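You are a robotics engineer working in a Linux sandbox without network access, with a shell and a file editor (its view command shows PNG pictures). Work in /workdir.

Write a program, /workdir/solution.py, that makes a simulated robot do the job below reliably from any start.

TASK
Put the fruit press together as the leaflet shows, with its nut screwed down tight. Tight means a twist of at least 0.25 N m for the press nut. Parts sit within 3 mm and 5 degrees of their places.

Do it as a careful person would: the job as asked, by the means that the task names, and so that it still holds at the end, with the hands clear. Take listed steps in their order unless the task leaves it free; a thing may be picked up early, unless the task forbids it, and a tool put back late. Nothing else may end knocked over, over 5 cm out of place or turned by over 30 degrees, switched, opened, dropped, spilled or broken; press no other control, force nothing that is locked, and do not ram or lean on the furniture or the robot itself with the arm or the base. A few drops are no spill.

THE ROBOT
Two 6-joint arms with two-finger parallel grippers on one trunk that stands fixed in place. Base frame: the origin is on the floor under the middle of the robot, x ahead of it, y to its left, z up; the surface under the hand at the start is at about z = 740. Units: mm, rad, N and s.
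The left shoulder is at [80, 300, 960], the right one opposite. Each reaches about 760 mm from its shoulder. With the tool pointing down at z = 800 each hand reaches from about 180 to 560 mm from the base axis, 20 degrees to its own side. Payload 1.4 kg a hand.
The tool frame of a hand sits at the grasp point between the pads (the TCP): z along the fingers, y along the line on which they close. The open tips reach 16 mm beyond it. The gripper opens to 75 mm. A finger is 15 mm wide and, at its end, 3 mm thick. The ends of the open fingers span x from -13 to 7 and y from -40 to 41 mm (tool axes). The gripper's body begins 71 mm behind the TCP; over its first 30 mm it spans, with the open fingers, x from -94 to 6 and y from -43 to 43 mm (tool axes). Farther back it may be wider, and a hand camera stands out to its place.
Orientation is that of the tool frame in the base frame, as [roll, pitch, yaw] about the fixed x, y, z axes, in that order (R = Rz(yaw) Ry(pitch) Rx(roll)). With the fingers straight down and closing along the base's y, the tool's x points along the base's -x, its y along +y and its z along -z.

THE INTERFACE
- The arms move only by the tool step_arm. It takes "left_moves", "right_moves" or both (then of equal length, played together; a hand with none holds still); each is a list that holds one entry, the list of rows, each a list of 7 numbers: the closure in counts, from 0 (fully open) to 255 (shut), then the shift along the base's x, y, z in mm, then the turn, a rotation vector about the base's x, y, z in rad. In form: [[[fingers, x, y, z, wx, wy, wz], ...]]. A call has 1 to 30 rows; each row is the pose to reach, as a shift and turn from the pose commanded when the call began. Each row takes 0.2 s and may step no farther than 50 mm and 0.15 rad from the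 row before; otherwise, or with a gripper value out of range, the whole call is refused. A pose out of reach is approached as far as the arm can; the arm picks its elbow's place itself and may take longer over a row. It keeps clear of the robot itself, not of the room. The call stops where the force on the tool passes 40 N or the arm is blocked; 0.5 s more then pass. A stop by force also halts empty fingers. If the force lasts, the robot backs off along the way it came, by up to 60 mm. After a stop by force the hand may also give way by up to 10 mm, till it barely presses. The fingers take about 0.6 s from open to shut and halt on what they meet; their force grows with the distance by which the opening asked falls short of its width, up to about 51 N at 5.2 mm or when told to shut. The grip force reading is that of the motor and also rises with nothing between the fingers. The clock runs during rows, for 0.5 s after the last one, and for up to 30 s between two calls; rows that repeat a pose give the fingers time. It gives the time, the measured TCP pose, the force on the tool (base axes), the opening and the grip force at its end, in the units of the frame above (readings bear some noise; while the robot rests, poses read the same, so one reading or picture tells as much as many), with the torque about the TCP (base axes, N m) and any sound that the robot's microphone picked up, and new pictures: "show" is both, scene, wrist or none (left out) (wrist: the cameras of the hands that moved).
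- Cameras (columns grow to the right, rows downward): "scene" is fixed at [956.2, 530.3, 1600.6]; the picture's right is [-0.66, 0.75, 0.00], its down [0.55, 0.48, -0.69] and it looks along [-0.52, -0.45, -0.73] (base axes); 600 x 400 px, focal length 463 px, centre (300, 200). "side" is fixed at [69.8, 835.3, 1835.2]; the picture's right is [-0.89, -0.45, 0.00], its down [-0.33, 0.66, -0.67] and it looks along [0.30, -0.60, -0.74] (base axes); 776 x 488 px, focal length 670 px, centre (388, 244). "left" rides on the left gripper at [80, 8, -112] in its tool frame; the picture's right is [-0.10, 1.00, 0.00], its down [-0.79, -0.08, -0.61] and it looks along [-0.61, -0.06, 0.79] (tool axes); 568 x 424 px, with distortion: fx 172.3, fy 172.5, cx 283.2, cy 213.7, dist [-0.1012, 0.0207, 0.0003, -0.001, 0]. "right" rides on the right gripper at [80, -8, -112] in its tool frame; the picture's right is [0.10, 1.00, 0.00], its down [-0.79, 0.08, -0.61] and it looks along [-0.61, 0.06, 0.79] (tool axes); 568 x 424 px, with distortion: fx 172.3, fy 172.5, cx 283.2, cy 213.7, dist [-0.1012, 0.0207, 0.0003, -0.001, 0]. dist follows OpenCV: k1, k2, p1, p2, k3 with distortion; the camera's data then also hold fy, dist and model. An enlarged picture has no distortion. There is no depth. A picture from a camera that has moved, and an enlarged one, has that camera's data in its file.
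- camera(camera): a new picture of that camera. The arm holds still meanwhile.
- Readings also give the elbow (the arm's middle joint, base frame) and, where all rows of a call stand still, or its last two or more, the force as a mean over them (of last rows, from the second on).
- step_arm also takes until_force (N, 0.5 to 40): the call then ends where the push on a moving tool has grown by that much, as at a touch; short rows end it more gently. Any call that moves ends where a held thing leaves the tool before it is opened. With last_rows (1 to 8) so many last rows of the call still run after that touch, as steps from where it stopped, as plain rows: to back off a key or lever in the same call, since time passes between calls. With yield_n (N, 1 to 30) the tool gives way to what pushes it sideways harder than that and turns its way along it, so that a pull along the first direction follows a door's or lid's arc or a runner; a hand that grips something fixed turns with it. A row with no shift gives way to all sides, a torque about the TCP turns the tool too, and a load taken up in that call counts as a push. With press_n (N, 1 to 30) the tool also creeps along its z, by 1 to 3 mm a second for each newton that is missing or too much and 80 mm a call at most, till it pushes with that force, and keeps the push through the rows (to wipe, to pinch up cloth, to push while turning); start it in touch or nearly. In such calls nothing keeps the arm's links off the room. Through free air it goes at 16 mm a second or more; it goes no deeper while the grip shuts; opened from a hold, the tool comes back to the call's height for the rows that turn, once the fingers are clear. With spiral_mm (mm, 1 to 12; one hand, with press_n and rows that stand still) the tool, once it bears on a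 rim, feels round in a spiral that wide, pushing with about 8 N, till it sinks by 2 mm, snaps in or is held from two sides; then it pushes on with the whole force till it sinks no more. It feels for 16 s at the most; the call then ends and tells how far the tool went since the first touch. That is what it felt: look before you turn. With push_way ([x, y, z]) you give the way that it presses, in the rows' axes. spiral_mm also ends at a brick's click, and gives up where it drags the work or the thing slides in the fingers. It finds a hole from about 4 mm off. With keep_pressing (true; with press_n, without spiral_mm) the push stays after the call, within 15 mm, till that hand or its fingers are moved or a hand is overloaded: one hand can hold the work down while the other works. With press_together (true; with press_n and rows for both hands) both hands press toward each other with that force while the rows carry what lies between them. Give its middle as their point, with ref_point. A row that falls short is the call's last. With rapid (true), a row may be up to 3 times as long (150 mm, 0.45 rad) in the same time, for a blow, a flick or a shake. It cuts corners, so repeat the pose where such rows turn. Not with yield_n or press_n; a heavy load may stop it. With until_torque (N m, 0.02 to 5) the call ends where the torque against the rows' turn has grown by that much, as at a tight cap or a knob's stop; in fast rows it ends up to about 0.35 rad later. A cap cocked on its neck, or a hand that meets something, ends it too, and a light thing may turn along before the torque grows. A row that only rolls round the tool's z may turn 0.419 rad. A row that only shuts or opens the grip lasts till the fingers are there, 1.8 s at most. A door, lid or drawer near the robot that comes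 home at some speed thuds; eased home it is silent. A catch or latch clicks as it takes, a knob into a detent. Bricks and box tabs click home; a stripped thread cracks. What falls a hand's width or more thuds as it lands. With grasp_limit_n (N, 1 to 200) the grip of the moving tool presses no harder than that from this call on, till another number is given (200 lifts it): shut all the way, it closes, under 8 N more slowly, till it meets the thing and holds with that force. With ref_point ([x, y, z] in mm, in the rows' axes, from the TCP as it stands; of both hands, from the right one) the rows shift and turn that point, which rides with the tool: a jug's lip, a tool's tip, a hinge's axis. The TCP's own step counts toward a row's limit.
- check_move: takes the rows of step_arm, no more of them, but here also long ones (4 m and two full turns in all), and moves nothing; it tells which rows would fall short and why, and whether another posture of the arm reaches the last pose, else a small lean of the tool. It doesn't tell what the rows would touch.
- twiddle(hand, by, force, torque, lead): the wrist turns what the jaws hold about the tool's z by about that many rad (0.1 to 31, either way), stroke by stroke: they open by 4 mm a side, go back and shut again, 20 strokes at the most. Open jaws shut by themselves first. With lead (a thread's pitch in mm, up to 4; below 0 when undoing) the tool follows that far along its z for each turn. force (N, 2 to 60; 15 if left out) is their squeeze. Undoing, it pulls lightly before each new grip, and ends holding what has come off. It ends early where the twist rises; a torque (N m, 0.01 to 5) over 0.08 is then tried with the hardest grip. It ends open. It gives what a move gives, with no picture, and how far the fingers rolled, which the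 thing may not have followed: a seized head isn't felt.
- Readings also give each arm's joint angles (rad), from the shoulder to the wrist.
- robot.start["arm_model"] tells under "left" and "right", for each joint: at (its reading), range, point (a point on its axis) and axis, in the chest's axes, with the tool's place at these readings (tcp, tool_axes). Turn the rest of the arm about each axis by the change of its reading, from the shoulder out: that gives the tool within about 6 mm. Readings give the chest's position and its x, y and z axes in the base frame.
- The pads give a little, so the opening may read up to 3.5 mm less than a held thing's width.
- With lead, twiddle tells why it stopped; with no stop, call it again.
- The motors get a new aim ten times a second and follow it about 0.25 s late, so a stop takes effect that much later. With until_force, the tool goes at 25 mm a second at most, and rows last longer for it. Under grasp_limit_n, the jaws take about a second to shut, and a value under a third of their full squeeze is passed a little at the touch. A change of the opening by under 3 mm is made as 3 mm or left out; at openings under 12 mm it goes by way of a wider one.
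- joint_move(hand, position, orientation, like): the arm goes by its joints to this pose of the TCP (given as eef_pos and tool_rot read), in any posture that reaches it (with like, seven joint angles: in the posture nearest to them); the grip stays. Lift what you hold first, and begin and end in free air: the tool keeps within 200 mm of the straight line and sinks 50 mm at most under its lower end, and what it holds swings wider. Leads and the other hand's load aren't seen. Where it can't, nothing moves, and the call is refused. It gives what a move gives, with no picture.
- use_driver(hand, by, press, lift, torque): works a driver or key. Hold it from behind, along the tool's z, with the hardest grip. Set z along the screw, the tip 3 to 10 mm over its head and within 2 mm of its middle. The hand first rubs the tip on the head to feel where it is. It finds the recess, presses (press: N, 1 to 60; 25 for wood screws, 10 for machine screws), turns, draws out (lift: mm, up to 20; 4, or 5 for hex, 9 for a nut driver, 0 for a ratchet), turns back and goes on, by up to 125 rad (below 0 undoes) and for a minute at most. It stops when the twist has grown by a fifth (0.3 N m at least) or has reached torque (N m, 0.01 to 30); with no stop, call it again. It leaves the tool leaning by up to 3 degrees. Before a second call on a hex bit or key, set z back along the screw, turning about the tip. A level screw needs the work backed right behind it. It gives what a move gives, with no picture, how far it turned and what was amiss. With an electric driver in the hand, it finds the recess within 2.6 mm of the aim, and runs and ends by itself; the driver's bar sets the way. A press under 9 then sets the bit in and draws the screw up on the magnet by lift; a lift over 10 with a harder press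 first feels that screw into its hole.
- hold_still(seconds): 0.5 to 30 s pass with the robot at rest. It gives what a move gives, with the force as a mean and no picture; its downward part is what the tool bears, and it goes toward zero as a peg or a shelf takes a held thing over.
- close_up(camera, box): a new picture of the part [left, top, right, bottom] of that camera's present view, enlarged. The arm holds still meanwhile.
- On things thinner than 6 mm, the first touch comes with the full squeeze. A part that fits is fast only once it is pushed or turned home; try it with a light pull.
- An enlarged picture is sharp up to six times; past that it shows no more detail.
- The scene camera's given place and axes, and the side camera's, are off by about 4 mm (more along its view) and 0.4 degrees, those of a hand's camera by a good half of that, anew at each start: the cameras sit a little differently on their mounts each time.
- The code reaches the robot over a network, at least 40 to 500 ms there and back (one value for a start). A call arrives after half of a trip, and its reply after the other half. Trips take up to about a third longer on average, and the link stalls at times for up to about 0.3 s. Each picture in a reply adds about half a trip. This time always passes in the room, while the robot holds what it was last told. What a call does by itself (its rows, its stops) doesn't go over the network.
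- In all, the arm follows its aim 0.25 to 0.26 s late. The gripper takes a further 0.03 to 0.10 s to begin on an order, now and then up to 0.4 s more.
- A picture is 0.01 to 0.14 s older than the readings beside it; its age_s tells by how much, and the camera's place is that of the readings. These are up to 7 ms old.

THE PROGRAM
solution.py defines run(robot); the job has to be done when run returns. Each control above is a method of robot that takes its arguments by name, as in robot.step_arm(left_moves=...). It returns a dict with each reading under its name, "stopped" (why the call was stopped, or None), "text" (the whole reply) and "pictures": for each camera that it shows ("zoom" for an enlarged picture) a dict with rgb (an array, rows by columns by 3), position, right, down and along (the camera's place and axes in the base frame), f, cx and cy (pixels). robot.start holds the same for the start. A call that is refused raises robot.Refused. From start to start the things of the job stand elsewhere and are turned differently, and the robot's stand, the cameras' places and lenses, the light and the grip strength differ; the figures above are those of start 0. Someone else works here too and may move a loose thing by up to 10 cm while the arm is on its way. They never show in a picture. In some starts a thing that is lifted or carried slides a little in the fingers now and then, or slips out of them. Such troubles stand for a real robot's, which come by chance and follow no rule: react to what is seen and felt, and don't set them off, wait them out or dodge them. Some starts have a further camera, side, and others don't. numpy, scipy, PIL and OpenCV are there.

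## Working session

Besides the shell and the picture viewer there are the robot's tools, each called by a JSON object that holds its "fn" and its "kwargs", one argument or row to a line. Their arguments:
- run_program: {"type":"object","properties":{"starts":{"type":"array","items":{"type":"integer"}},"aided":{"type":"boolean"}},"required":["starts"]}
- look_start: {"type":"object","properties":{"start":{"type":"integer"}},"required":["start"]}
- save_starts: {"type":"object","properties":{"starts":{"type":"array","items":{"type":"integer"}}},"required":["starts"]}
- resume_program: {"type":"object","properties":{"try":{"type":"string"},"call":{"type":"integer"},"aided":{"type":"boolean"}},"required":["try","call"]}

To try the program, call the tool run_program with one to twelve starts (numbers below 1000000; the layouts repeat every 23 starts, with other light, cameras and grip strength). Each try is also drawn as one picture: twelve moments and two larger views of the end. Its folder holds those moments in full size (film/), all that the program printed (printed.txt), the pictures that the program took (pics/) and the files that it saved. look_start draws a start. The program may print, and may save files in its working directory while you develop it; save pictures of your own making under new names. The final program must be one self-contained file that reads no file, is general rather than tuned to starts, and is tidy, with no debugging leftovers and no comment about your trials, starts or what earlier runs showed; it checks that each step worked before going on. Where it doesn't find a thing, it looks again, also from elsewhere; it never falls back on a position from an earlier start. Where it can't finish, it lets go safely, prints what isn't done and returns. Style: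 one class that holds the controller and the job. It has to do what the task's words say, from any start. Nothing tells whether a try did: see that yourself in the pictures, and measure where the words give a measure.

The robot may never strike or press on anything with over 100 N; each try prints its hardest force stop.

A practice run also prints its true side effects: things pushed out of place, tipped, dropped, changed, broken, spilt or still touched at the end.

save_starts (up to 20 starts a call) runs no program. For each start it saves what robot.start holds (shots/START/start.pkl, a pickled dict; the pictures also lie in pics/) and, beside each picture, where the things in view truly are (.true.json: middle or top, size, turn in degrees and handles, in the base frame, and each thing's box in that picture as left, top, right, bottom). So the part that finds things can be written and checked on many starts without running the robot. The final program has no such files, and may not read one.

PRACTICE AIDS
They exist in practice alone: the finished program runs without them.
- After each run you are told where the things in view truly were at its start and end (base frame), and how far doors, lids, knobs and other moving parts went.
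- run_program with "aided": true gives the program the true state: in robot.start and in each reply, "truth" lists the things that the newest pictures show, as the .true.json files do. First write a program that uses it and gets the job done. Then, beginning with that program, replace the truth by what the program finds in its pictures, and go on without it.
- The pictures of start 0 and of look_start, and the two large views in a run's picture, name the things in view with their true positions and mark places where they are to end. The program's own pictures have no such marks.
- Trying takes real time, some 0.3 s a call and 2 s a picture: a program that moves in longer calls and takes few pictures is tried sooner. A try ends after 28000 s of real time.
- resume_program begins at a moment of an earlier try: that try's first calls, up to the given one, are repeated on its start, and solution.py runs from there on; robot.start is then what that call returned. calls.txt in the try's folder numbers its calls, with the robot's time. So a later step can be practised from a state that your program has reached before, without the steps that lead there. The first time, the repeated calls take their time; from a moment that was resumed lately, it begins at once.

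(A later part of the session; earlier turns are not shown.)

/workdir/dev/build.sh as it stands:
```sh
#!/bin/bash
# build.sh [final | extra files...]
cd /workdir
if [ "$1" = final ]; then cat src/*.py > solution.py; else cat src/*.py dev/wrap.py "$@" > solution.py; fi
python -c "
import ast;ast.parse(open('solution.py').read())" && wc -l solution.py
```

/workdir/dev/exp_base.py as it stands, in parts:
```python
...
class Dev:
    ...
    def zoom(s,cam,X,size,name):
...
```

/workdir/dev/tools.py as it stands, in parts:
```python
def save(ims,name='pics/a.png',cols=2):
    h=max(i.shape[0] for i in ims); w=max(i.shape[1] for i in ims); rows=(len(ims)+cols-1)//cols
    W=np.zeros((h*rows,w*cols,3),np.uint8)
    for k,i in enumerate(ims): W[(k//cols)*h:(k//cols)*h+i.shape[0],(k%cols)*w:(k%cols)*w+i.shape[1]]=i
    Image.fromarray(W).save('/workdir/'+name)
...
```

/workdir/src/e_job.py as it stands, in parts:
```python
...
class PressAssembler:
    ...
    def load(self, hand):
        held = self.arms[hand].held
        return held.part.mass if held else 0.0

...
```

```bash
cd /workdir; cp solution.py final_v1.py; ls runs/039_start21 runs/039_start21/film; ls runs/039_start21/pics | tail -8; cat dev/mont.py
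```

```text
runs/039_start21:
calls.txt
film
film.png
pics
printed.txt
solution.py

runs/039_start21/film:
00_0s.png
01_39s.png
02_95s.png
03_142s.png
04_196s.png
05_250s.png
06_348s.png
07_441s.png
08_610s.png
09_841s.png
10_933s.png
11_1041s.png
696_zoom.json
696_zoom.png
697_zoom.json
697_zoom.png
706_zoom.json
706_zoom.png
707_zoom.json
707_zoom.png
import sys
from PIL import Image, ImageDraw
def mont(files,out,cols=3,w=600,gamma=1.0):
    import os; files=[f for f in files if os.path.exists(f)]
    ims=[Image.open(f).convert('RGB') for f in files]
    ims=[im.resize((w,int(im.height*w/im.width)),Image.LANCZOS) for im in ims]
    h=max(i.height for i in ims); rows=(len(ims)+cols-1)//cols
    W=Image.new('RGB',(w*cols,h*rows))
    for i,(im,f) in enumerate(zip(ims,files)):
        if gamma!=1: im=im.point(lambda v:255*(v/255)**gamma)
        ImageDraw.Draw(im).text((3,3),f[-34:],fill=(255,255,0))
        W.paste(im,((i%cols)*w,(i//cols)*h))
    W.save(out)
if __name__=='__main__':
    a=sys.argv
    mont(a[5:],a[1],int(a[2]),int(a[3]),float(a[4]))
```

View /workdir/runs/039_start21/film.png

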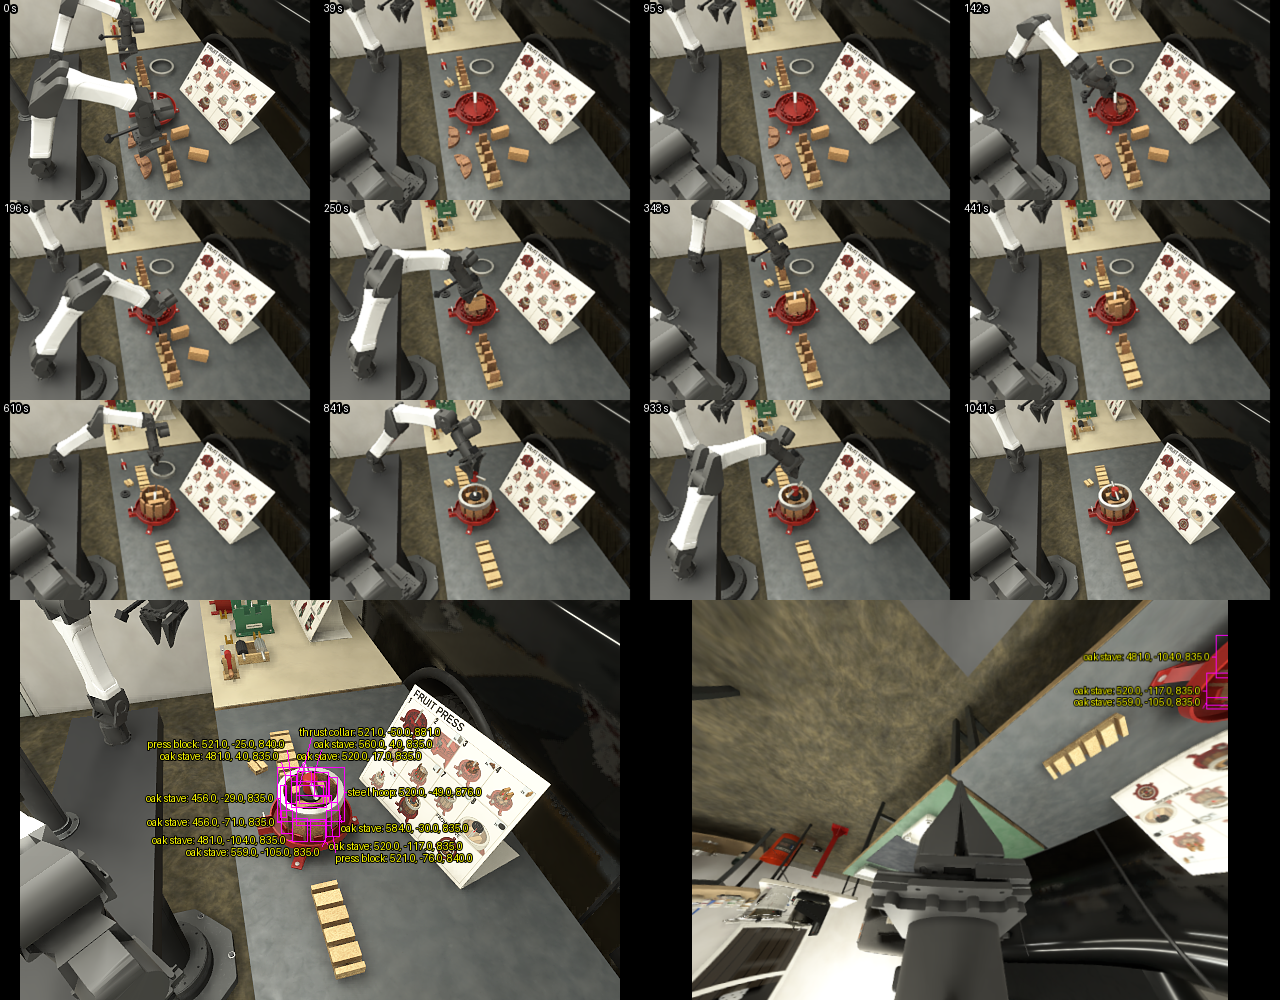

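```bash
cd /workdir; S="94 97 103 98 106 16 17 18 19 20 21 22"
A=""; B=""; for s in $S; do A="$A $(ls runs/039_start$s/pics/*zoom.png | sort -t/ -k4 -n | tail -1)"; B="$B $(ls runs/039_start$s/pics/*zoom.png | sort -t/ -k4 -n | tail -2 | head -1)"; done
python dev/mont.py pics/m032.png 4 400 0.75 $A; python dev/mont.py pics/m033.png 4 400 0.75 $B
```

```text
(no output)
```

View /workdir/pics/m032.png

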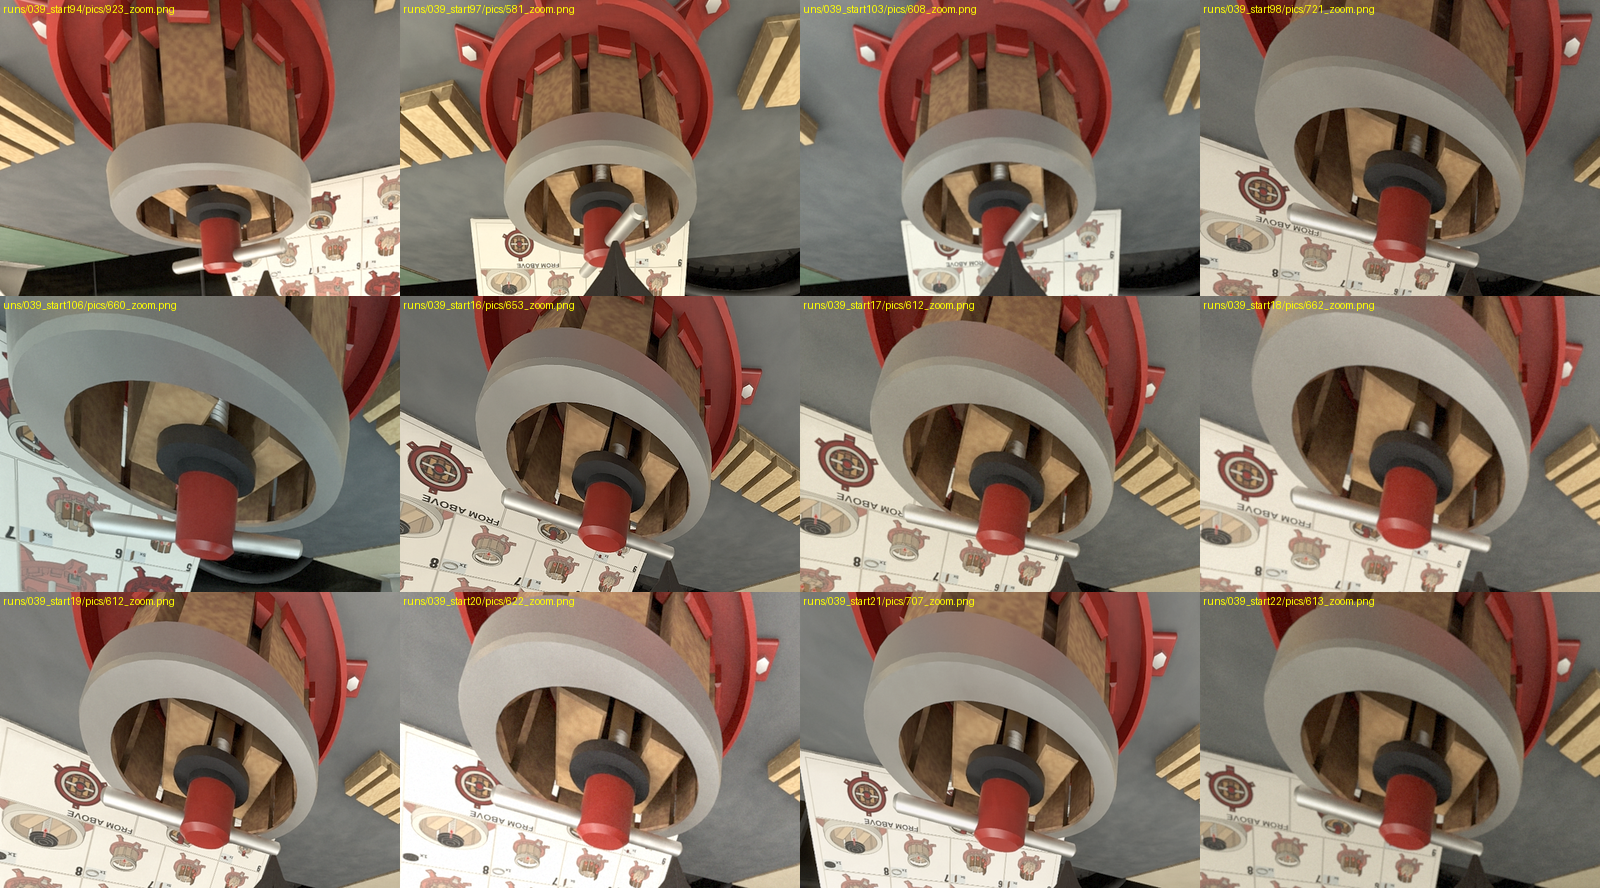

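View /workdir/pics/m033.png

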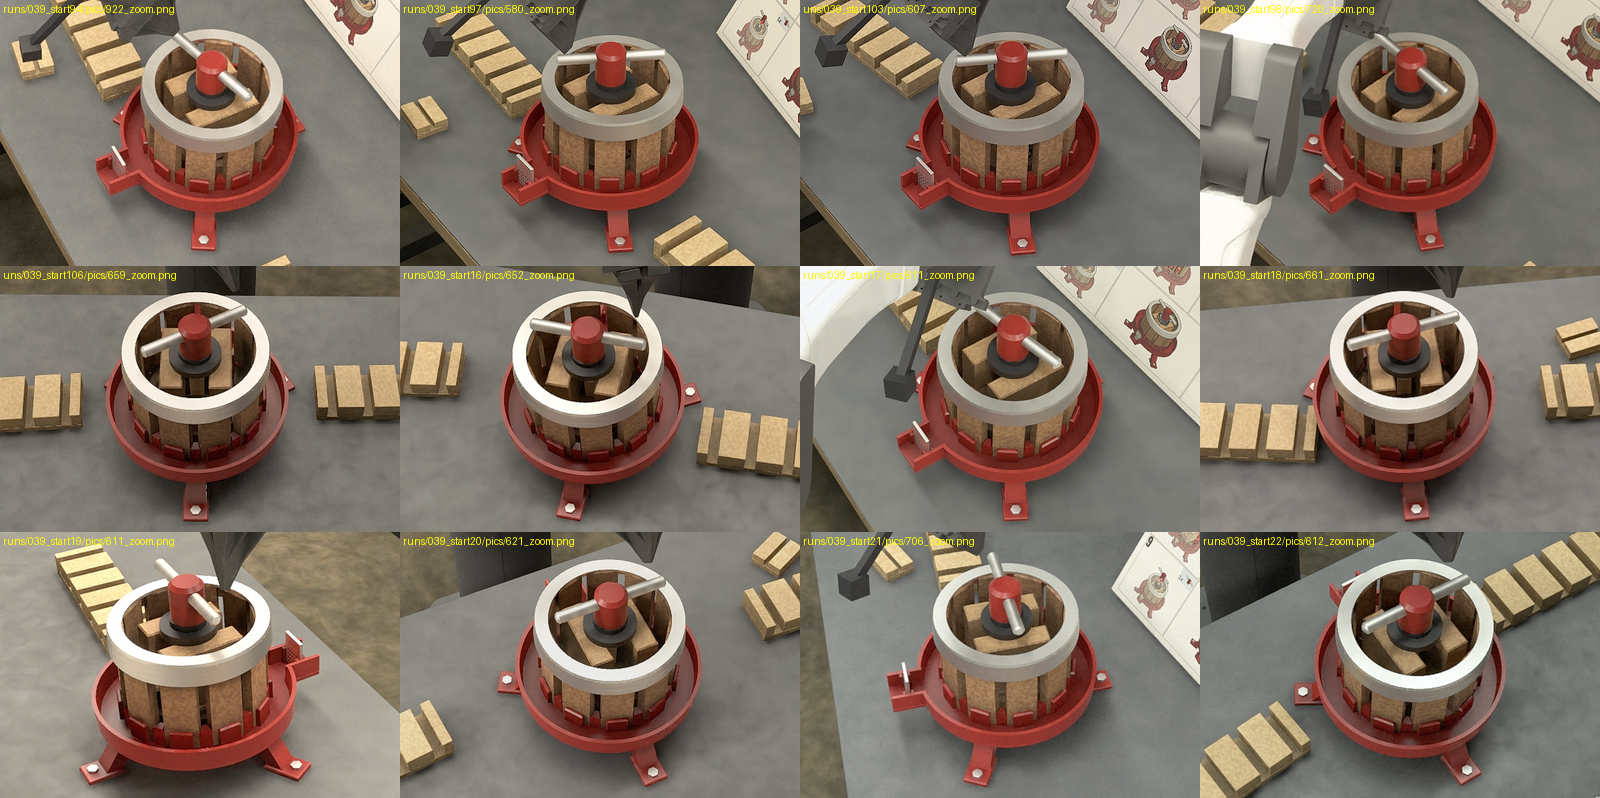

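```bash
cd /workdir; cat > dev/spout.py <<'E'
# python dev/spout.py OUT RUN:x:y:yaw ... : the latest picture of each run that shows the strainer's place from the spout's side
import sys,glob,json,numpy as np,os
from PIL import Image,ImageDraw
ims=[]
for a in sys.argv[2:]:
    run,x,y,yaw=a.split(':'); c=np.array([float(x),float(y),740.]); d=np.array([np.cos(np.radians(float(yaw))),np.sin(np.radians(float(yaw))),0])
    p=c-115.4*d+[0,0,65]
    for f in sorted(glob.glob(f'/workdir/runs/{run}/pics/*zoom.json'),key=lambda f:-int(os.path.basename(f).split('_')[0])):
        j=json.load(open(f)); im=Image.open(f[:-4]+'png'); v=p-np.array(j['position'])
        z=v@j['along']; u=np.array([j['cx']+j['f']*(v@j['right'])/z,j['cy']+j['f']*(v@j['down'])/z]); r=j['f']*45/z
        if z>50 and v@d>-0.3*np.linalg.norm(v) and 0.5*r<u[0]<im.width-0.5*r and 0.5*r<u[1]<im.height-0.5*r:
            k=im.convert('RGB').crop((u[0]-r,u[1]-r,u[0]+r,u[1]+r)).resize((240,240),Image.LANCZOS).point(lambda v:255*(v/255)**.7)
            n=len(open(f'/workdir/runs/{run}/calls.txt').readlines())
            ImageDraw.Draw(k).text((2,2),f'{run} {os.path.basename(f)[:-10]}',fill=(255,255,0)); ims.append(k); break
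W=Image.new('RGB',(240*min(len(ims),6),240*((len(ims)+5)//6)))
for i,k in enumerate(ims): W.paste(k,(240*(i%6),240*(i//6)))
W.save(sys.argv[1])
E
python dev/spout.py pics/m034.png 039_start106:570:0:0 039_start16:520:-50:0 039_start18:520:-50:0 039_start20:520:-50:0 039_start22:520:-50:0
```

```text
(no output)
```

View /workdir/pics/m034.png

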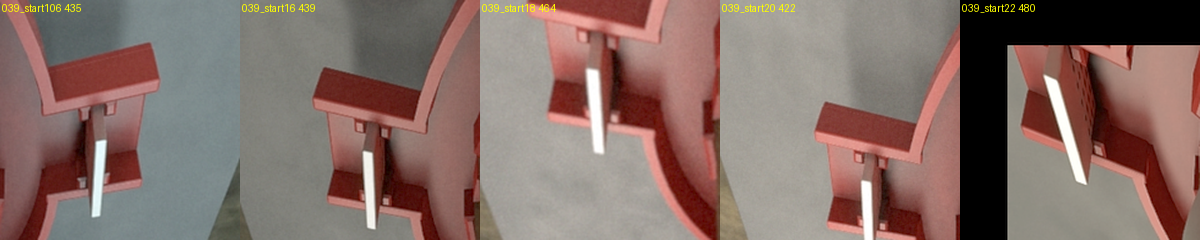

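```bash
cd /workdir; ls runs/039_start21/film runs/039_start98/film | tr '\n' ' '; awk '{print}' runs/039_start21/calls.txt | sed -n '405,545p' | awk '{printf "%s:%s:%s ", $1,$2,substr($4,1,5)}'; echo; ls runs/039_start21/pics/*.png | sed 's#.*/##; s#_zoom.png##' | sort -n | awk '$1>440 && $1<600' | tr '\n' ' '; cat runs/039_start21/pics/696_zoom.json | head -30
```

```text
runs/039_start21/film: 00_0s.png 01_39s.png 02_95s.png 03_142s.png 04_196s.png 05_250s.png 06_348s.png 07_441s.png 08_610s.png 09_841s.png 10_933s.png 11_1041s.png  runs/039_start98/film: 00_0s.png 01_43s.png 02_72s.png 03_139s.png 04_200s.png 05_264s.png 06_362s.png 07_453s.png 08_636s.png 09_874s.png 10_971s.png 11_1082s.png 405:609.6:step_ 406:610.4:joint 407:611.6:step_ 408:617.0:step_ 409:617.8:joint 410:623.0:step_ 411:623.1:close 412:627.4:step_ 413:627.4:close 414:627.8:close 415:637.7:step_ 416:643.4:step_ 417:643.7:close 418:648.2:step_ 419:648.2:close 420:648.6:close 421:659.7:step_ 422:659.7:close 423:661.2:step_ 424:662.0:step_ 425:665.6:step_ 426:667.1:step_ 427:668.3:step_ 428:669.5:step_ 429:674.0:step_ 430:679.2:step_ 431:679.2:close 432:683.5:step_ 433:683.6:close 434:683.9:close 435:694.0:step_ 436:699.4:step_ 437:699.4:close 438:703.8:step_ 439:703.8:close 440:704.1:close 441:711.5:step_ 442:711.6:close 443:712.5:step_ 444:713.3:step_ 445:714.4:step_ 446:715.2:step_ 447:716.2:step_ 448:716.9:step_ 449:718.1:step_ 450:719.5:step_ 451:722.1:step_ 452:723.3:step_ 453:724.1:joint 454:725.4:step_ 455:731.1:step_ 456:731.9:joint 457:737.1:step_ 458:737.1:close 459:741.6:step_ 460:741.6:close 461:742.0:close 462:751.6:step_ 463:757.6:step_ 464:757.6:close 465:762.4:step_ 466:762.4:close 467:762.8:close 468:769.7:step_ 469:769.7:close 470:770.6:step_ 471:771.8:step_ 472:772.5:step_ 473:773.7:step_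 474:775.1:step_ 475:780.0:step_ 476:780.0:close 477:780.3:close 478:781.9:step_ 479:782.7:step_ 480:783.4:step_ 481:784.2:step_ 482:785.0:step_ 483:786.5:step_ 484:787.2:step_ 485:788.0:step_ 486:789.2:step_ 487:790.4:step_ 488:790.4:close 489:790.7:close 490:796.4:step_ 491:796.4:close 492:797.5:step_ 493:798.7:step_ 494:799.9:step_ 495:801.3:step_ 496:806.2:step_ 497:806.3:close 498:806.6:close 499:808.0:step_ 500:808.8:step_ 501:809.5:step_ 502:810.3:step_ 503:811.1:step_ 504:811.9:step_ 505:812.7:step_ 506:813.9:step_ 507:815.7:step_ 508:816.5:step_ 509:817.7:step_ 510:818.9:step_ 511:818.9:close 512:819.2:close 513:826.3:step_ 514:828.3:step_ 515:828.4:close 516:829.4:step_ 517:830.6:step_ 518:831.4:step_ 519:832.5:step_ 520:833.9:step_ 521:840.6:step_ 522:842.1:step_ 523:842.1:close 524:842.4:close 525:843.8:step_ 526:844.6:step_ 527:845.4:step_ 528:846.1:step_ 529:846.9:step_ 530:847.7:step_ 531:848.5:step_ 532:849.6:step_ 533:850.4:step_ 534:851.6:step_ 535:853.0:step_ 536:853.0:close 537:853.4:close 538:859.7:step_ 539:864.9:step_ 540:866.3:step_ 541:866.4:close 542:866.6:close 543:869.4:step_ 544:870.8:step_ 545:872.9:step_ 
453 455 456 460 462 463 465 475 477 478 481 483 484 486 503 505 506 510 512 513 515 522 523 534 535 537 544 545 558 559 562 571 572 584 585 589 590 595 596 {"position": [369.8, -728.4, 1582.2], "right": [0.9697, -0.2442, 0.0], "down": [-0.1769, -0.7024, -0.6894], "along": [0.1684, 0.6686, -0.7243], "f": 1363.2, "cx": 339.8, "cy": 155.9, "age_s": 0.053}
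```

```bash
cd /workdir; P=runs/039_start21/pics; python dev/mont.py pics/m035.png 5 320 0.75 $(for n in 453 455 456 460 462 463 465 475 477 478 481 483 484 486 503 505 506 510 512 513 515 522 523 534 535; do echo $P/${n}_zoom.png; done)
```

```text
(no output)
```

View /workdir/pics/m035.png

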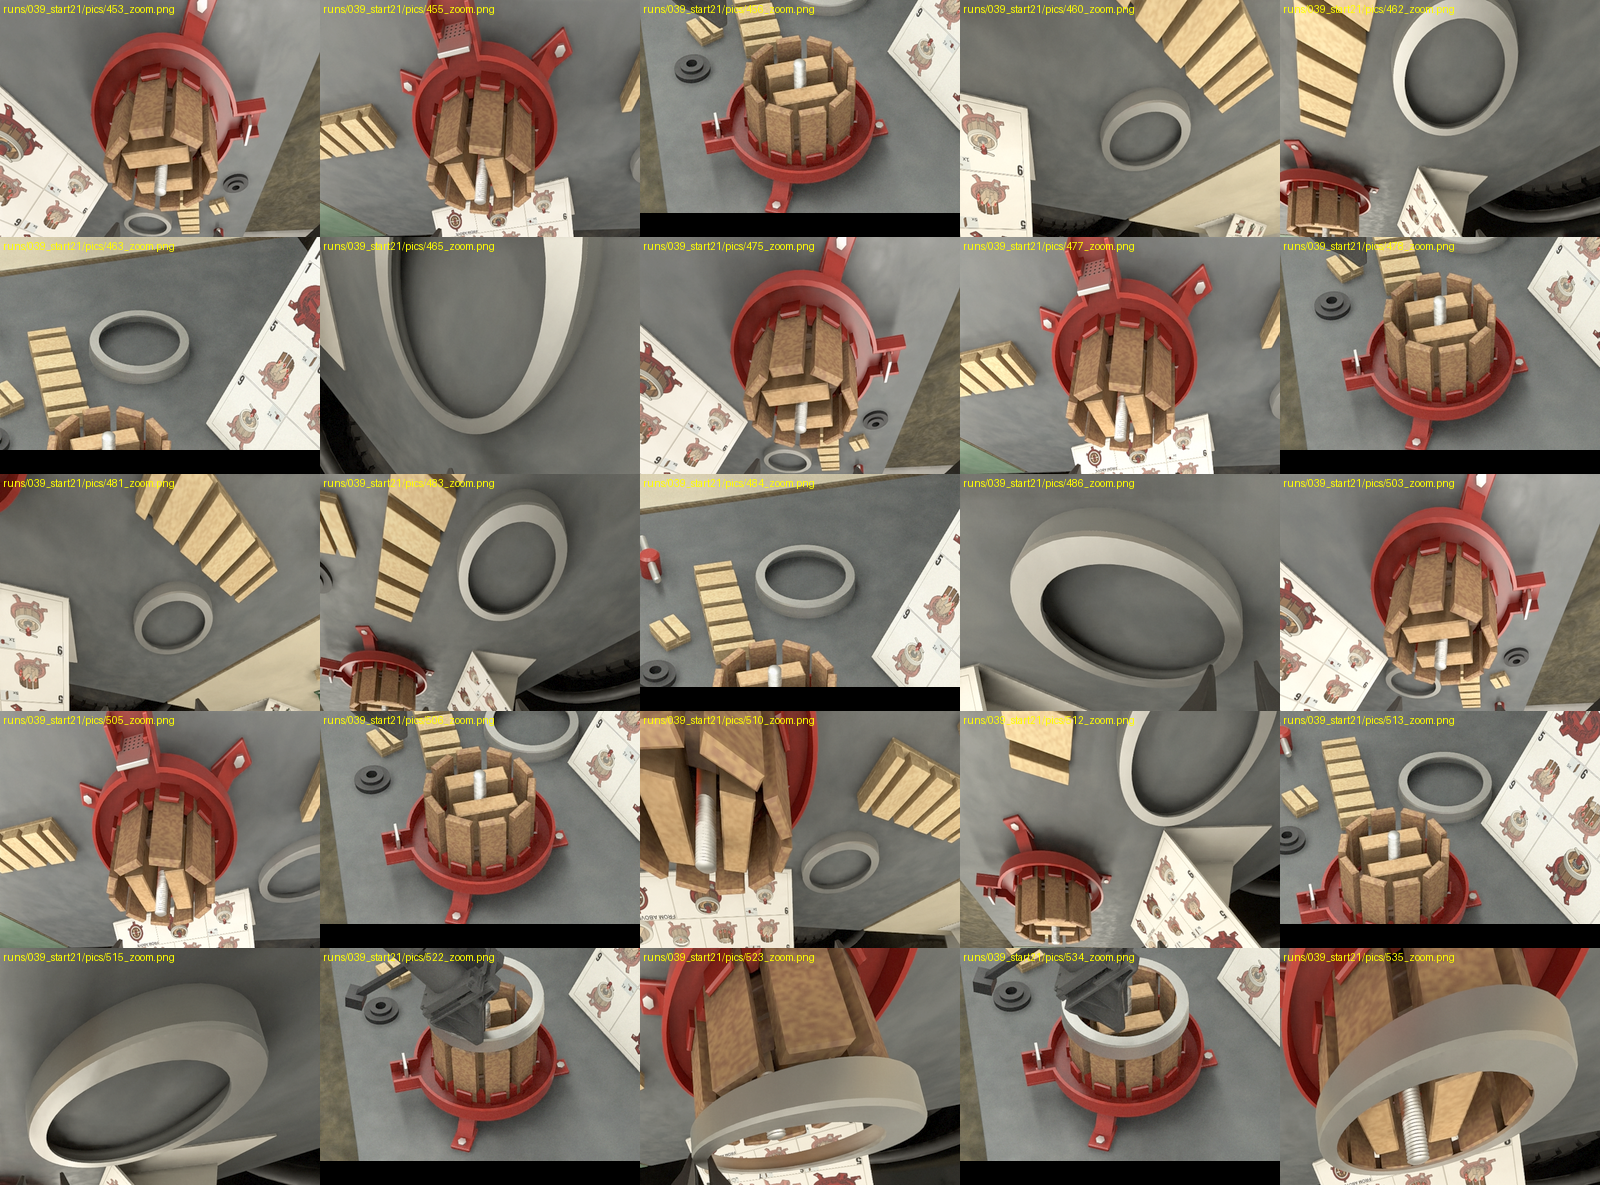

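```bash
cd /workdir; dev/build.sh
```

```text
2248 solution.py
```

{"fn": "run_program", "kwargs": {
  "starts": [21,98,94,97,121,129,122,113],
  "aided": true
}}

```text
start 21: the program ran to its end; ended at 869 s after 577 calls; force stops 0; side effects: none; picture: runs/040_start21/film.png
truly, at the start (base frame, mm): oak stave middle [509.0, 327.0, 798.0], turned -91.0 degrees; oak stave middle [508.0, 285.0, 798.0], turned -91.0 degrees; oak stave middle [508.0, 243.0, 798.0], turned -91.0 degrees; oak stave middle [507.0, 201.0, 798.0], turned -91.0 degrees; oak stave middle [506.0, 159.0, 798.0], turned -91.0 degrees; oak stave middle [507.0, -246.0, 798.0], turned -89.0 degrees; oak stave middle [507.0, -288.0, 798.0], turned -89.0 degrees; oak stave middle [508.0, -330.0, 798.0], turned -89.0 degrees; oak stave middle [508.0, -372.0, 798.0], turned -89.0 degrees; oak stave middle [509.0, -414.0, 798.0], turned -89.0 degrees; steel hoop middle [646.0, 313.0, 751.0], turned -85.0 degrees; half plate middle [391.0, -162.0, 761.0], turned -100.0 degrees; press block middle [598.0, -208.0, 773.0], turned -85.0 degrees; half plate middle [412.0, -310.0, 761.0], turned -77.0 degrees; press block middle [638.0, -333.0, 773.0], turned -117.0 degrees; thrust collar middle [389.0, 137.0, 748.0], turned -80.0 degrees
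truly, at the end (base frame, mm): oak stave middle [584.0, -30.0, 835.0], turned -162.0 degrees; oak stave middle [456.0, -70.0, 835.0], turned -162.0 degrees; oak stave middle [520.0, 17.0, 835.0], turned -90.0 degrees; oak stave middle [456.0, -30.0, 835.0], turned 161.0 degrees; oak stave middle [560.0, 4.0, 835.0], turned -126.0 degrees; oak stave middle [481.0, -104.0, 835.0], turned -126.0 degrees; oak stave middle [481.0, 4.0, 835.0], turned -54.0 degrees; oak stave middle [520.0, -117.0, 835.0], turned -90.0 degrees; oak stave middle [559.0, -104.0, 835.0], turned -54.0 degrees; oak stave middle [584.0, -70.0, 835.0], turned -18.0 degrees; steel hoop middle [520.0, -51.0, 876.0], turned -93.0 degrees; half plate middle [549.0, -50.0, 806.0], turned -90.0 degrees; press block middle [521.0, -25.0, 840.0], turned -90.0 degrees; half plate middle [491.0, -51.0, 806.0], turned 90.0 degrees; press block middle [521.0, -76.0, 840.0], turned -90.0 degrees; thrust collar middle [521.0, -51.0, 881.0], turned -49.0 degrees
the nut slipped out of the fingers; trying again
the nut stands a twist of 0.90 N m
the press is put together

start 98: the program ran to its end; ended at 926 s after 604 calls; force stops 0; side effects: none; picture: runs/040_start98/film.png
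truly, at the start (base frame, mm): oak stave middle [530.0, 333.0, 798.0], turned -80.0 degrees; oak stave middle [537.0, 292.0, 798.0], turned -80.0 degrees; oak stave middle [545.0, 250.0, 798.0], turned -80.0 degrees; oak stave middle [552.0, 209.0, 798.0], turned -80.0 degrees; oak stave middle [560.0, 168.0, 798.0], turned -80.0 degrees; oak stave middle [532.0, -274.0, 798.0], turned -88.0 degrees; oak stave middle [533.0, -316.0, 798.0], turned -88.0 degrees; oak stave middle [534.0, -358.0, 798.0], turned -88.0 degrees; oak stave middle [536.0, -400.0, 798.0], turned -88.0 degrees; oak stave middle [537.0, -442.0, 798.0], turned -88.0 degrees; steel hoop middle [759.0, 242.0, 751.0], turned -102.0 degrees; half plate middle [433.0, -249.0, 761.0], turned -98.0 degrees; press block middle [694.0, -257.0, 773.0], turned -84.0 degrees; half plate middle [428.0, -384.0, 761.0], turned -86.0 degrees; press block middle [696.0, -350.0, 773.0], turned -85.0 degrees; thrust collar middle [443.0, 75.0, 748.0], turned -101.0 degrees
truly, at the end (base frame, mm): oak stave middle [507.0, -71.0, 835.0], turned -162.0 degrees; oak stave middle [610.0, 4.0, 835.0], turned -126.0 degrees; oak stave middle [531.0, -104.0, 835.0], turned -126.0 degrees; oak stave middle [570.0, 17.0, 835.0], turned -90.0 degrees; oak stave middle [506.0, -29.0, 835.0], turned -18.0 degrees; oak stave middle [531.0, 4.0, 835.0], turned -54.0 degrees; oak stave middle [570.0, -117.0, 835.0], turned -89.0 degrees; oak stave middle [610.0, -104.0, 835.0], turned -54.0 degrees; oak stave middle [634.0, -30.0, 835.0], turned 18.0 degrees; oak stave middle [634.0, -70.0, 835.0], turned -18.0 degrees; steel hoop middle [571.0, -51.0, 876.0], turned -164.0 degrees; half plate middle [600.0, -49.0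, 806.0], turned -90.0 degrees; press block middle [571.0, -25.0, 840.0], turned -89.0 degrees; half plate middle [541.0, -51.0, 806.0], turned 90.0 degrees; press block middle [571.0, -75.0, 840.0], turned -90.0 degrees; thrust collar middle [570.0, -51.0, 881.0], turned -64.0 degrees
the collar slipped out of the fingers; trying again
the nut stands a twist of 0.89 N m
the press is put together

start 94: the program ran to its end; ended at 2051 s after 1183 calls; force stops 0; side effects: none; picture: runs/040_start94/film.png
truly, at the start (base frame, mm): oak stave middle [538.0, 317.0, 798.0], turned -93.0 degrees; oak stave middle [536.0, 275.0, 798.0], turned -93.0 degrees; oak stave middle [534.0, 233.0, 798.0], turned -93.0 degrees; oak stave middle [531.0, 191.0, 798.0], turned -93.0 degrees; oak stave middle [529.0, 149.0, 798.0], turned -93.0 degrees; oak stave middle [548.0, -187.0, 798.0], turned -89.0 degrees; oak stave middle [549.0, -229.0, 798.0], turned -89.0 degrees; oak stave middle [550.0, -271.0, 798.0], turned -89.0 degrees; oak stave middle [550.0, -313.0, 798.0], turned -89.0 degrees; oak stave middle [551.0, -355.0, 798.0], turned -89.0 degrees; steel hoop middle [675.0, 291.0, 751.0], turned -92.0 degrees; half plate middle [451.0, -121.0, 761.0], turned -63.0 degrees; press block middle [749.0, -194.0, 773.0], turned -101.0 degrees; half plate middle [458.0, -288.0, 761.0], turned -108.0 degrees; press block middle [652.0, -320.0, 773.0], turned -112.0 degrees; thrust collar middle [457.0, 53.0, 748.0], turned -85.0 degrees
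truly, at the end (base frame, mm): oak stave middle [506.0, -21.0, 835.0], turned 17.0 degrees; oak stave middle [530.0, -54.0, 835.0], turned -126.0 degrees; oak stave middle [570.0, 67.0, 835.0], turned -90.0 degrees; oak stave middle [610.0, 54.0, 835.0], turned -126.0 degrees; oak stave middle [634.0, 21.0, 835.0], turned -162.0 degrees; oak stave middle [531.0, 54.0, 835.0], turned -54.0 degrees; oak stave middle [506.0, 21.0, 835.0], turned -18.0 degrees; oak stave middle [570.0, -67.0, 835.0], turned -89.0 degrees; oak stave middle [609.0, -54.0, 835.0], turned -54.0 degrees; oak stave middle [634.0, -21.0, 835.0], turned -18.0 degrees; steel hoop middle [570.0, 1.0, 876.0], turned -113.0 degrees; half plate middle [601.0, 1.0, 806.0], turned -90.0 degrees; press block middle [570.0, -25.0, 840.0], turned -89.0 degrees; half plate middle [541.0, 0.0, 806.0], turned 90.0 degrees; press block middle [571.0, 25.0, 840.0], turned -89.0 degrees; thrust collar middle [571.0, -1.0, 881.0], turned -115.0 degrees
the half plate is not where it was; trying again
the stave does not go into its place; trying again
the stave does not go into its place; trying again
the stave does not go into its place; trying again
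the nut stands a twist of 0.70 N m
the press is put together

start 97: the program ran to its end; ended at 937 s after 537 calls; force stops 0; side effects: none; picture: runs/040_start97/film.png
truly, at the start (base frame, mm): oak stave middle [206.0, 604.0, 798.0], turned -49.0 degrees; oak stave middle [234.0, 573.0, 798.0], turned -49.0 degrees; oak stave middle [262.0, 541.0, 798.0], turned -49.0 degrees; oak stave middle [289.0, 510.0, 798.0], turned -49.0 degrees; oak stave middle [317.0, 478.0, 798.0], turned -49.0 degrees; oak stave middle [541.0, 256.0, 798.0], turned -42.0 degrees; oak stave middle [573.0, 228.0, 798.0], turned -42.0 degrees; oak stave middle [604.0, 200.0, 798.0], turned -42.0 degrees; oak stave middle [635.0, 172.0, 798.0], turned -42.0 degrees; oak stave middle [666.0, 144.0, 798.0], turned -42.0 degrees; steel hoop middle [379.0, 684.0, 751.0], turned -74.0 degrees; half plate middle [444.0, 190.0, 761.0], turned -15.0 degrees; press block middle [580.0, 386.0, 773.0], turned -41.0 degrees; half plate middle [639.0, 39.0, 761.0], turned -41.0 degrees; press block middle [703.0, 260.0, 773.0], turned -74.0 degrees; thrust collar middle [292.0, 318.0, 748.0], turned -73.0 degrees
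truly, at the end (base frame, mm): oak stave middle [372.0, 379.0, 835.0], turned -9.0 degrees; oak stave middle [486.0, 321.0, 835.0], turned -45.0 degrees; oak stave middle [391.0, 415.0, 835.0], turned -44.0 degrees; oak stave middle [498.0, 398.0, 835.0], turned -153.0 degrees; oak stave middle [469.0, 427.0, 835.0], turned -117.0 degrees; oak stave middle [504.0, 358.0, 835.0], turned -9.0 degrees; oak stave middle [428.0, 434.0, 835.0], turned -81.0 degrees; oak stave middle [449.0, 302.0, 835.0], turned -81.0 degrees; oak stave middle [379.0, 337.0, 835.0], turned -153.0 degrees; oak stave middle [408.0, 308.0, 835.0], turned 63.0 degrees; steel hoop middle [440.0, 369.0, 876.0], turned -91.0 degrees; half plate middle [418.0, 347.0, 806.0], turned 135.0 degrees; press block middle [456.0, 350.0, 840.0], turned -45.0 degrees; half plate middle [460.0, 389.0, 806.0], turned -45.0 degrees; press block middle [421.0, 386.0, 840.0], turned -45.0 degrees; thrust collar middle [439.0, 368.0, 881.0], turned -103.0 degrees
the left arm was stopped: out of reach; trying again
the nut stands a twist of 0.89 N m
the press is put together

start 121: the program ran to its end; ended at 1101 s after 651 calls; force stops 0; side effects: none; picture: runs/040_start121/film.png
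truly, at the start (base frame, mm): oak stave middle [530.0, 333.0, 798.0], turned -80.0 degrees; oak stave middle [537.0, 292.0, 798.0], turned -80.0 degrees; oak stave middle [545.0, 250.0, 798.0], turned -80.0 degrees; oak stave middle [552.0, 209.0, 798.0], turned -80.0 degrees; oak stave middle [560.0, 168.0, 798.0], turned -80.0 degrees; oak stave middle [532.0, -274.0, 798.0], turned -88.0 degrees; oak stave middle [533.0, -316.0, 798.0], turned -88.0 degrees; oak stave middle [534.0, -358.0, 798.0], turned -88.0 degrees; oak stave middle [536.0, -400.0, 798.0], turned -88.0 degrees; oak stave middle [537.0, -442.0, 798.0], turned -88.0 degrees; steel hoop middle [759.0, 242.0, 751.0], turned -102.0 degrees; half plate middle [433.0, -249.0, 761.0], turned -98.0 degrees; press block middle [694.0, -257.0, 773.0], turned -84.0 degrees; half plate middle [428.0, -384.0, 761.0], turned -86.0 degrees; press block middle [696.0, -350.0, 773.0], turned -85.0 degrees; thrust collar middle [443.0, 75.0, 748.0], turned -101.0 degrees
truly, at the end (base frame, mm): oak stave middle [506.0, -71.0, 835.0], turned -162.0 degrees; oak stave middle [609.0, 4.0, 835.0], turned -126.0 degrees; oak stave middle [531.0, -104.0, 835.0], turned -126.0 degrees; oak stave middle [570.0, 16.0, 835.0], turned -90.0 degrees; oak stave middle [507.0, -29.0, 835.0], turned -18.0 degrees; oak stave middle [531.0, 4.0, 835.0], turned -54.0 degrees; oak stave middle [570.0, -117.0, 835.0], turned -90.0 degrees; oak stave middle [634.0, -70.0, 835.0], turned -18.0 degrees; oak stave middle [634.0, -29.0, 835.0], turned 18.0 degrees; oak stave middle [609.0, -104.0, 835.0], turned -54.0 degrees; steel hoop middle [570.0, -52.0, 877.0], turned -165.0 degrees; half plate middle [599.0, -49.0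, 806.0], turned -90.0 degrees; press block middle [571.0, -25.0, 840.0], turned -90.0 degrees; half plate middle [541.0, -51.0, 806.0], turned 90.0 degrees; press block middle [570.0, -75.0, 840.0], turned -89.0 degrees; thrust collar middle [571.0, -51.0, 881.0], turned -86.0 degrees
the nut stands a twist of 0.91 N m
the press is put together

start 129: the program ran to its end; ended at 869 s after 592 calls; force stops 0; side effects: none; picture: runs/040_start129/film.png
truly, at the start (base frame, mm): oak stave middle [530.0, 324.0, 798.0], turned -89.0 degrees; oak stave middle [530.0, 282.0, 798.0], turned -89.0 degrees; oak stave middle [531.0, 240.0, 798.0], turned -89.0 degrees; oak stave middle [532.0, 198.0, 798.0], turned -89.0 degrees; oak stave middle [533.0, 156.0, 798.0], turned -89.0 degrees; oak stave middle [548.0, -156.0, 798.0], turned -85.0 degrees; oak stave middle [551.0, -197.0, 798.0], turned -85.0 degrees; oak stave middle [554.0, -239.0, 798.0], turned -85.0 degrees; oak stave middle [558.0, -281.0, 798.0], turned -85.0 degrees; oak stave middle [561.0, -323.0, 798.0], turned -85.0 degrees; steel hoop middle [731.0, 331.0, 751.0], turned -82.0 degrees; half plate middle [443.0, -80.0, 761.0], turned -94.0 degrees; press block middle [671.0, -199.0, 773.0], turned -101.0 degrees; half plate middle [443.0, -290.0, 761.0], turned -84.0 degrees; press block middle [674.0, -251.0, 773.0], turned -91.0 degrees; thrust collar middle [427.0, 177.0, 748.0], turned -84.0 degrees
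truly, at the end (base frame, mm): oak stave middle [506.0, -21.0, 835.0], turned -162.0 degrees; oak stave middle [531.0, 54.0, 835.0], turned -54.0 degrees; oak stave middle [570.0, 66.0, 835.0], turned -90.0 degrees; oak stave middle [609.0, 54.0, 835.0], turned -126.0 degrees; oak stave middle [634.0, 20.0, 835.0], turned -162.0 degrees; oak stave middle [531.0, -54.0, 835.0], turned -126.0 degrees; oak stave middle [507.0, 21.0, 835.0], turned -18.0 degrees; oak stave middle [570.0, -67.0, 835.0], turned -90.0 degrees; oak stave middle [610.0, -54.0, 835.0], turned -54.0 degrees; oak stave middle [634.0, -21.0, 835.0], turned -18.0 degrees; steel hoop middle [571.0, -1.0, 877.0], turned -64.0 degrees; half plate middle [600.0, 1.0, 806.0], turned -90.0 degrees; press block middle [571.0, -26.0, 840.0], turned -89.0 degrees; half plate middle [541.0, 0.0, 806.0], turned 90.0 degrees; press block middle [571.0, 26.0, 840.0], turned -90.0 degrees; thrust collar middle [570.0, -1.0, 881.0], turned -38.0 degrees
the nut stands a twist of 0.62 N m
the press is put together

start 122: the program ran to its end; ended at 2684 s after 917 calls; force stops 0; side effects: none; picture: runs/040_start122/film.png
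truly, at the start (base frame, mm): oak stave middle [547.0, 347.0, 798.0], turned -94.0 degrees; oak stave middle [544.0, 305.0, 798.0], turned -94.0 degrees; oak stave middle [541.0, 263.0, 798.0], turned -94.0 degrees; oak stave middle [538.0, 222.0, 798.0], turned -94.0 degrees; oak stave middle [535.0, 180.0, 798.0], turned -94.0 degrees; oak stave middle [547.0, -230.0, 798.0], turned -89.0 degrees; oak stave middle [548.0, -272.0, 798.0], turned -89.0 degrees; oak stave middle [549.0, -314.0, 798.0], turned -89.0 degrees; oak stave middle [550.0, -356.0, 798.0], turned -89.0 degrees; oak stave middle [551.0, -398.0, 798.0], turned -89.0 degrees; steel hoop middle [751.0, 243.0, 751.0], turned -87.0 degrees; half plate middle [435.0, -227.0, 761.0], turned -108.0 degrees; press block middle [683.0, -183.0, 773.0], turned -66.0 degrees; half plate middle [432.0, -374.0, 761.0], turned -93.0 degrees; press block middle [685.0, -280.0, 773.0], turned -72.0 degrees; thrust collar middle [420.0, 58.0, 748.0], turned -80.0 degrees
truly, at the end (base frame, mm): oak stave middle [507.0, -29.0, 835.0], turned 162.0 degrees; oak stave middle [531.0, -104.0, 835.0], turned -126.0 degrees; oak stave middle [570.0, 17.0, 835.0], turned -90.0 degrees; oak stave middle [506.0, -71.0, 835.0], turned -162.0 degrees; oak stave middle [609.0, 4.0, 835.0], turned -126.0 degrees; oak stave middle [634.0, -70.0, 835.0], turned -18.0 degrees; oak stave middle [610.0, -104.0, 835.0], turned -54.0 degrees; oak stave middle [570.0, -117.0, 835.0], turned -90.0 degrees; oak stave middle [531.0, 5.0, 835.0], turned -54.0 degrees; oak stave middle [634.0, -29.0, 835.0], turned 19.0 degrees; steel hoop middle [569.0, -51.0, 876.0], turned -140.0 degrees; half plate middle [601.0, -49.0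, 806.0], turned -89.0 degrees; press block middle [572.0, -75.0, 840.0], turned -90.0 degrees; half plate middle [541.0, -49.0, 806.0], turned 90.0 degrees; press block middle [571.0, -23.0, 840.0], turned -90.0 degrees; thrust collar middle [569.0, -49.0, 881.0], turned -36.0 degrees
the block slipped out of the fingers; trying again
the nut slipped out of the fingers; trying again
the nut is lost; trying again
the nut is lost; trying again
the nut is lost; trying again
the nut is lost; trying again
the nut is lost; trying again
the nut is lost; trying again
the nut is lost; trying again
the nut is lost
not done: nut

start 113: the program ran to its end; ended at 1128 s after 637 calls; force stops 0; side effects: none; picture: runs/040_start113/film.png
truly, at the start (base frame, mm): oak stave middle [509.0, 327.0, 798.0], turned -91.0 degrees; oak stave middle [508.0, 285.0, 798.0], turned -91.0 degrees; oak stave middle [508.0, 243.0, 798.0], turned -91.0 degrees; oak stave middle [507.0, 201.0, 798.0], turned -91.0 degrees; oak stave middle [506.0, 159.0, 798.0], turned -91.0 degrees; oak stave middle [507.0, -246.0, 798.0], turned -89.0 degrees; oak stave middle [507.0, -288.0, 798.0], turned -89.0 degrees; oak stave middle [508.0, -330.0, 798.0], turned -89.0 degrees; oak stave middle [508.0, -372.0, 798.0], turned -89.0 degrees; oak stave middle [509.0, -414.0, 798.0], turned -89.0 degrees; steel hoop middle [646.0, 313.0, 751.0], turned -85.0 degrees; half plate middle [391.0, -162.0, 761.0], turned -100.0 degrees; press block middle [598.0, -208.0, 773.0], turned -85.0 degrees; half plate middle [412.0, -310.0, 761.0], turned -77.0 degrees; press block middle [638.0, -333.0, 773.0], turned -117.0 degrees; thrust collar middle [389.0, 137.0, 748.0],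 turned -80.0 degrees
truly, at the end (base frame, mm): oak stave middle [456.0, -71.0, 835.0], turned -162.0 degrees; oak stave middle [520.0, 17.0, 835.0], turned -90.0 degrees; oak stave middle [457.0, -29.0, 835.0], turned 162.0 degrees; oak stave middle [559.0, 4.0, 835.0], turned -126.0 degrees; oak stave middle [584.0, -30.0, 835.0], turned -162.0 degrees; oak stave middle [481.0, 4.0, 835.0], turned -54.0 degrees; oak stave middle [481.0, -104.0, 835.0], turned -126.0 degrees; oak stave middle [520.0, -117.0, 835.0], turned -90.0 degrees; oak stave middle [559.0, -104.0, 835.0], turned -54.0 degrees; oak stave middle [584.0, -70.0, 835.0], turned -18.0 degrees; steel hoop middle [521.0, -51.0, 877.0], turned -61.0 degrees; half plate middle [551.0, -50.0, 806.0], turned -90.0 degrees; press block middle [521.0, -24.0, 840.0], turned -89.0 degrees; half plate middle [491.0, -51.0, 806.0], turned 90.0 degrees; press block middle [520.0, -75.0, 840.0], turned -90.0 degrees; thrust collar middle [521.0, -51.0, 881.0], turned -49.0 degrees
the block slipped out of the fingers; trying again
the hoop slipped out of the fingers; trying again
the nut stands a twist of 0.94 N m
the press is put together
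```

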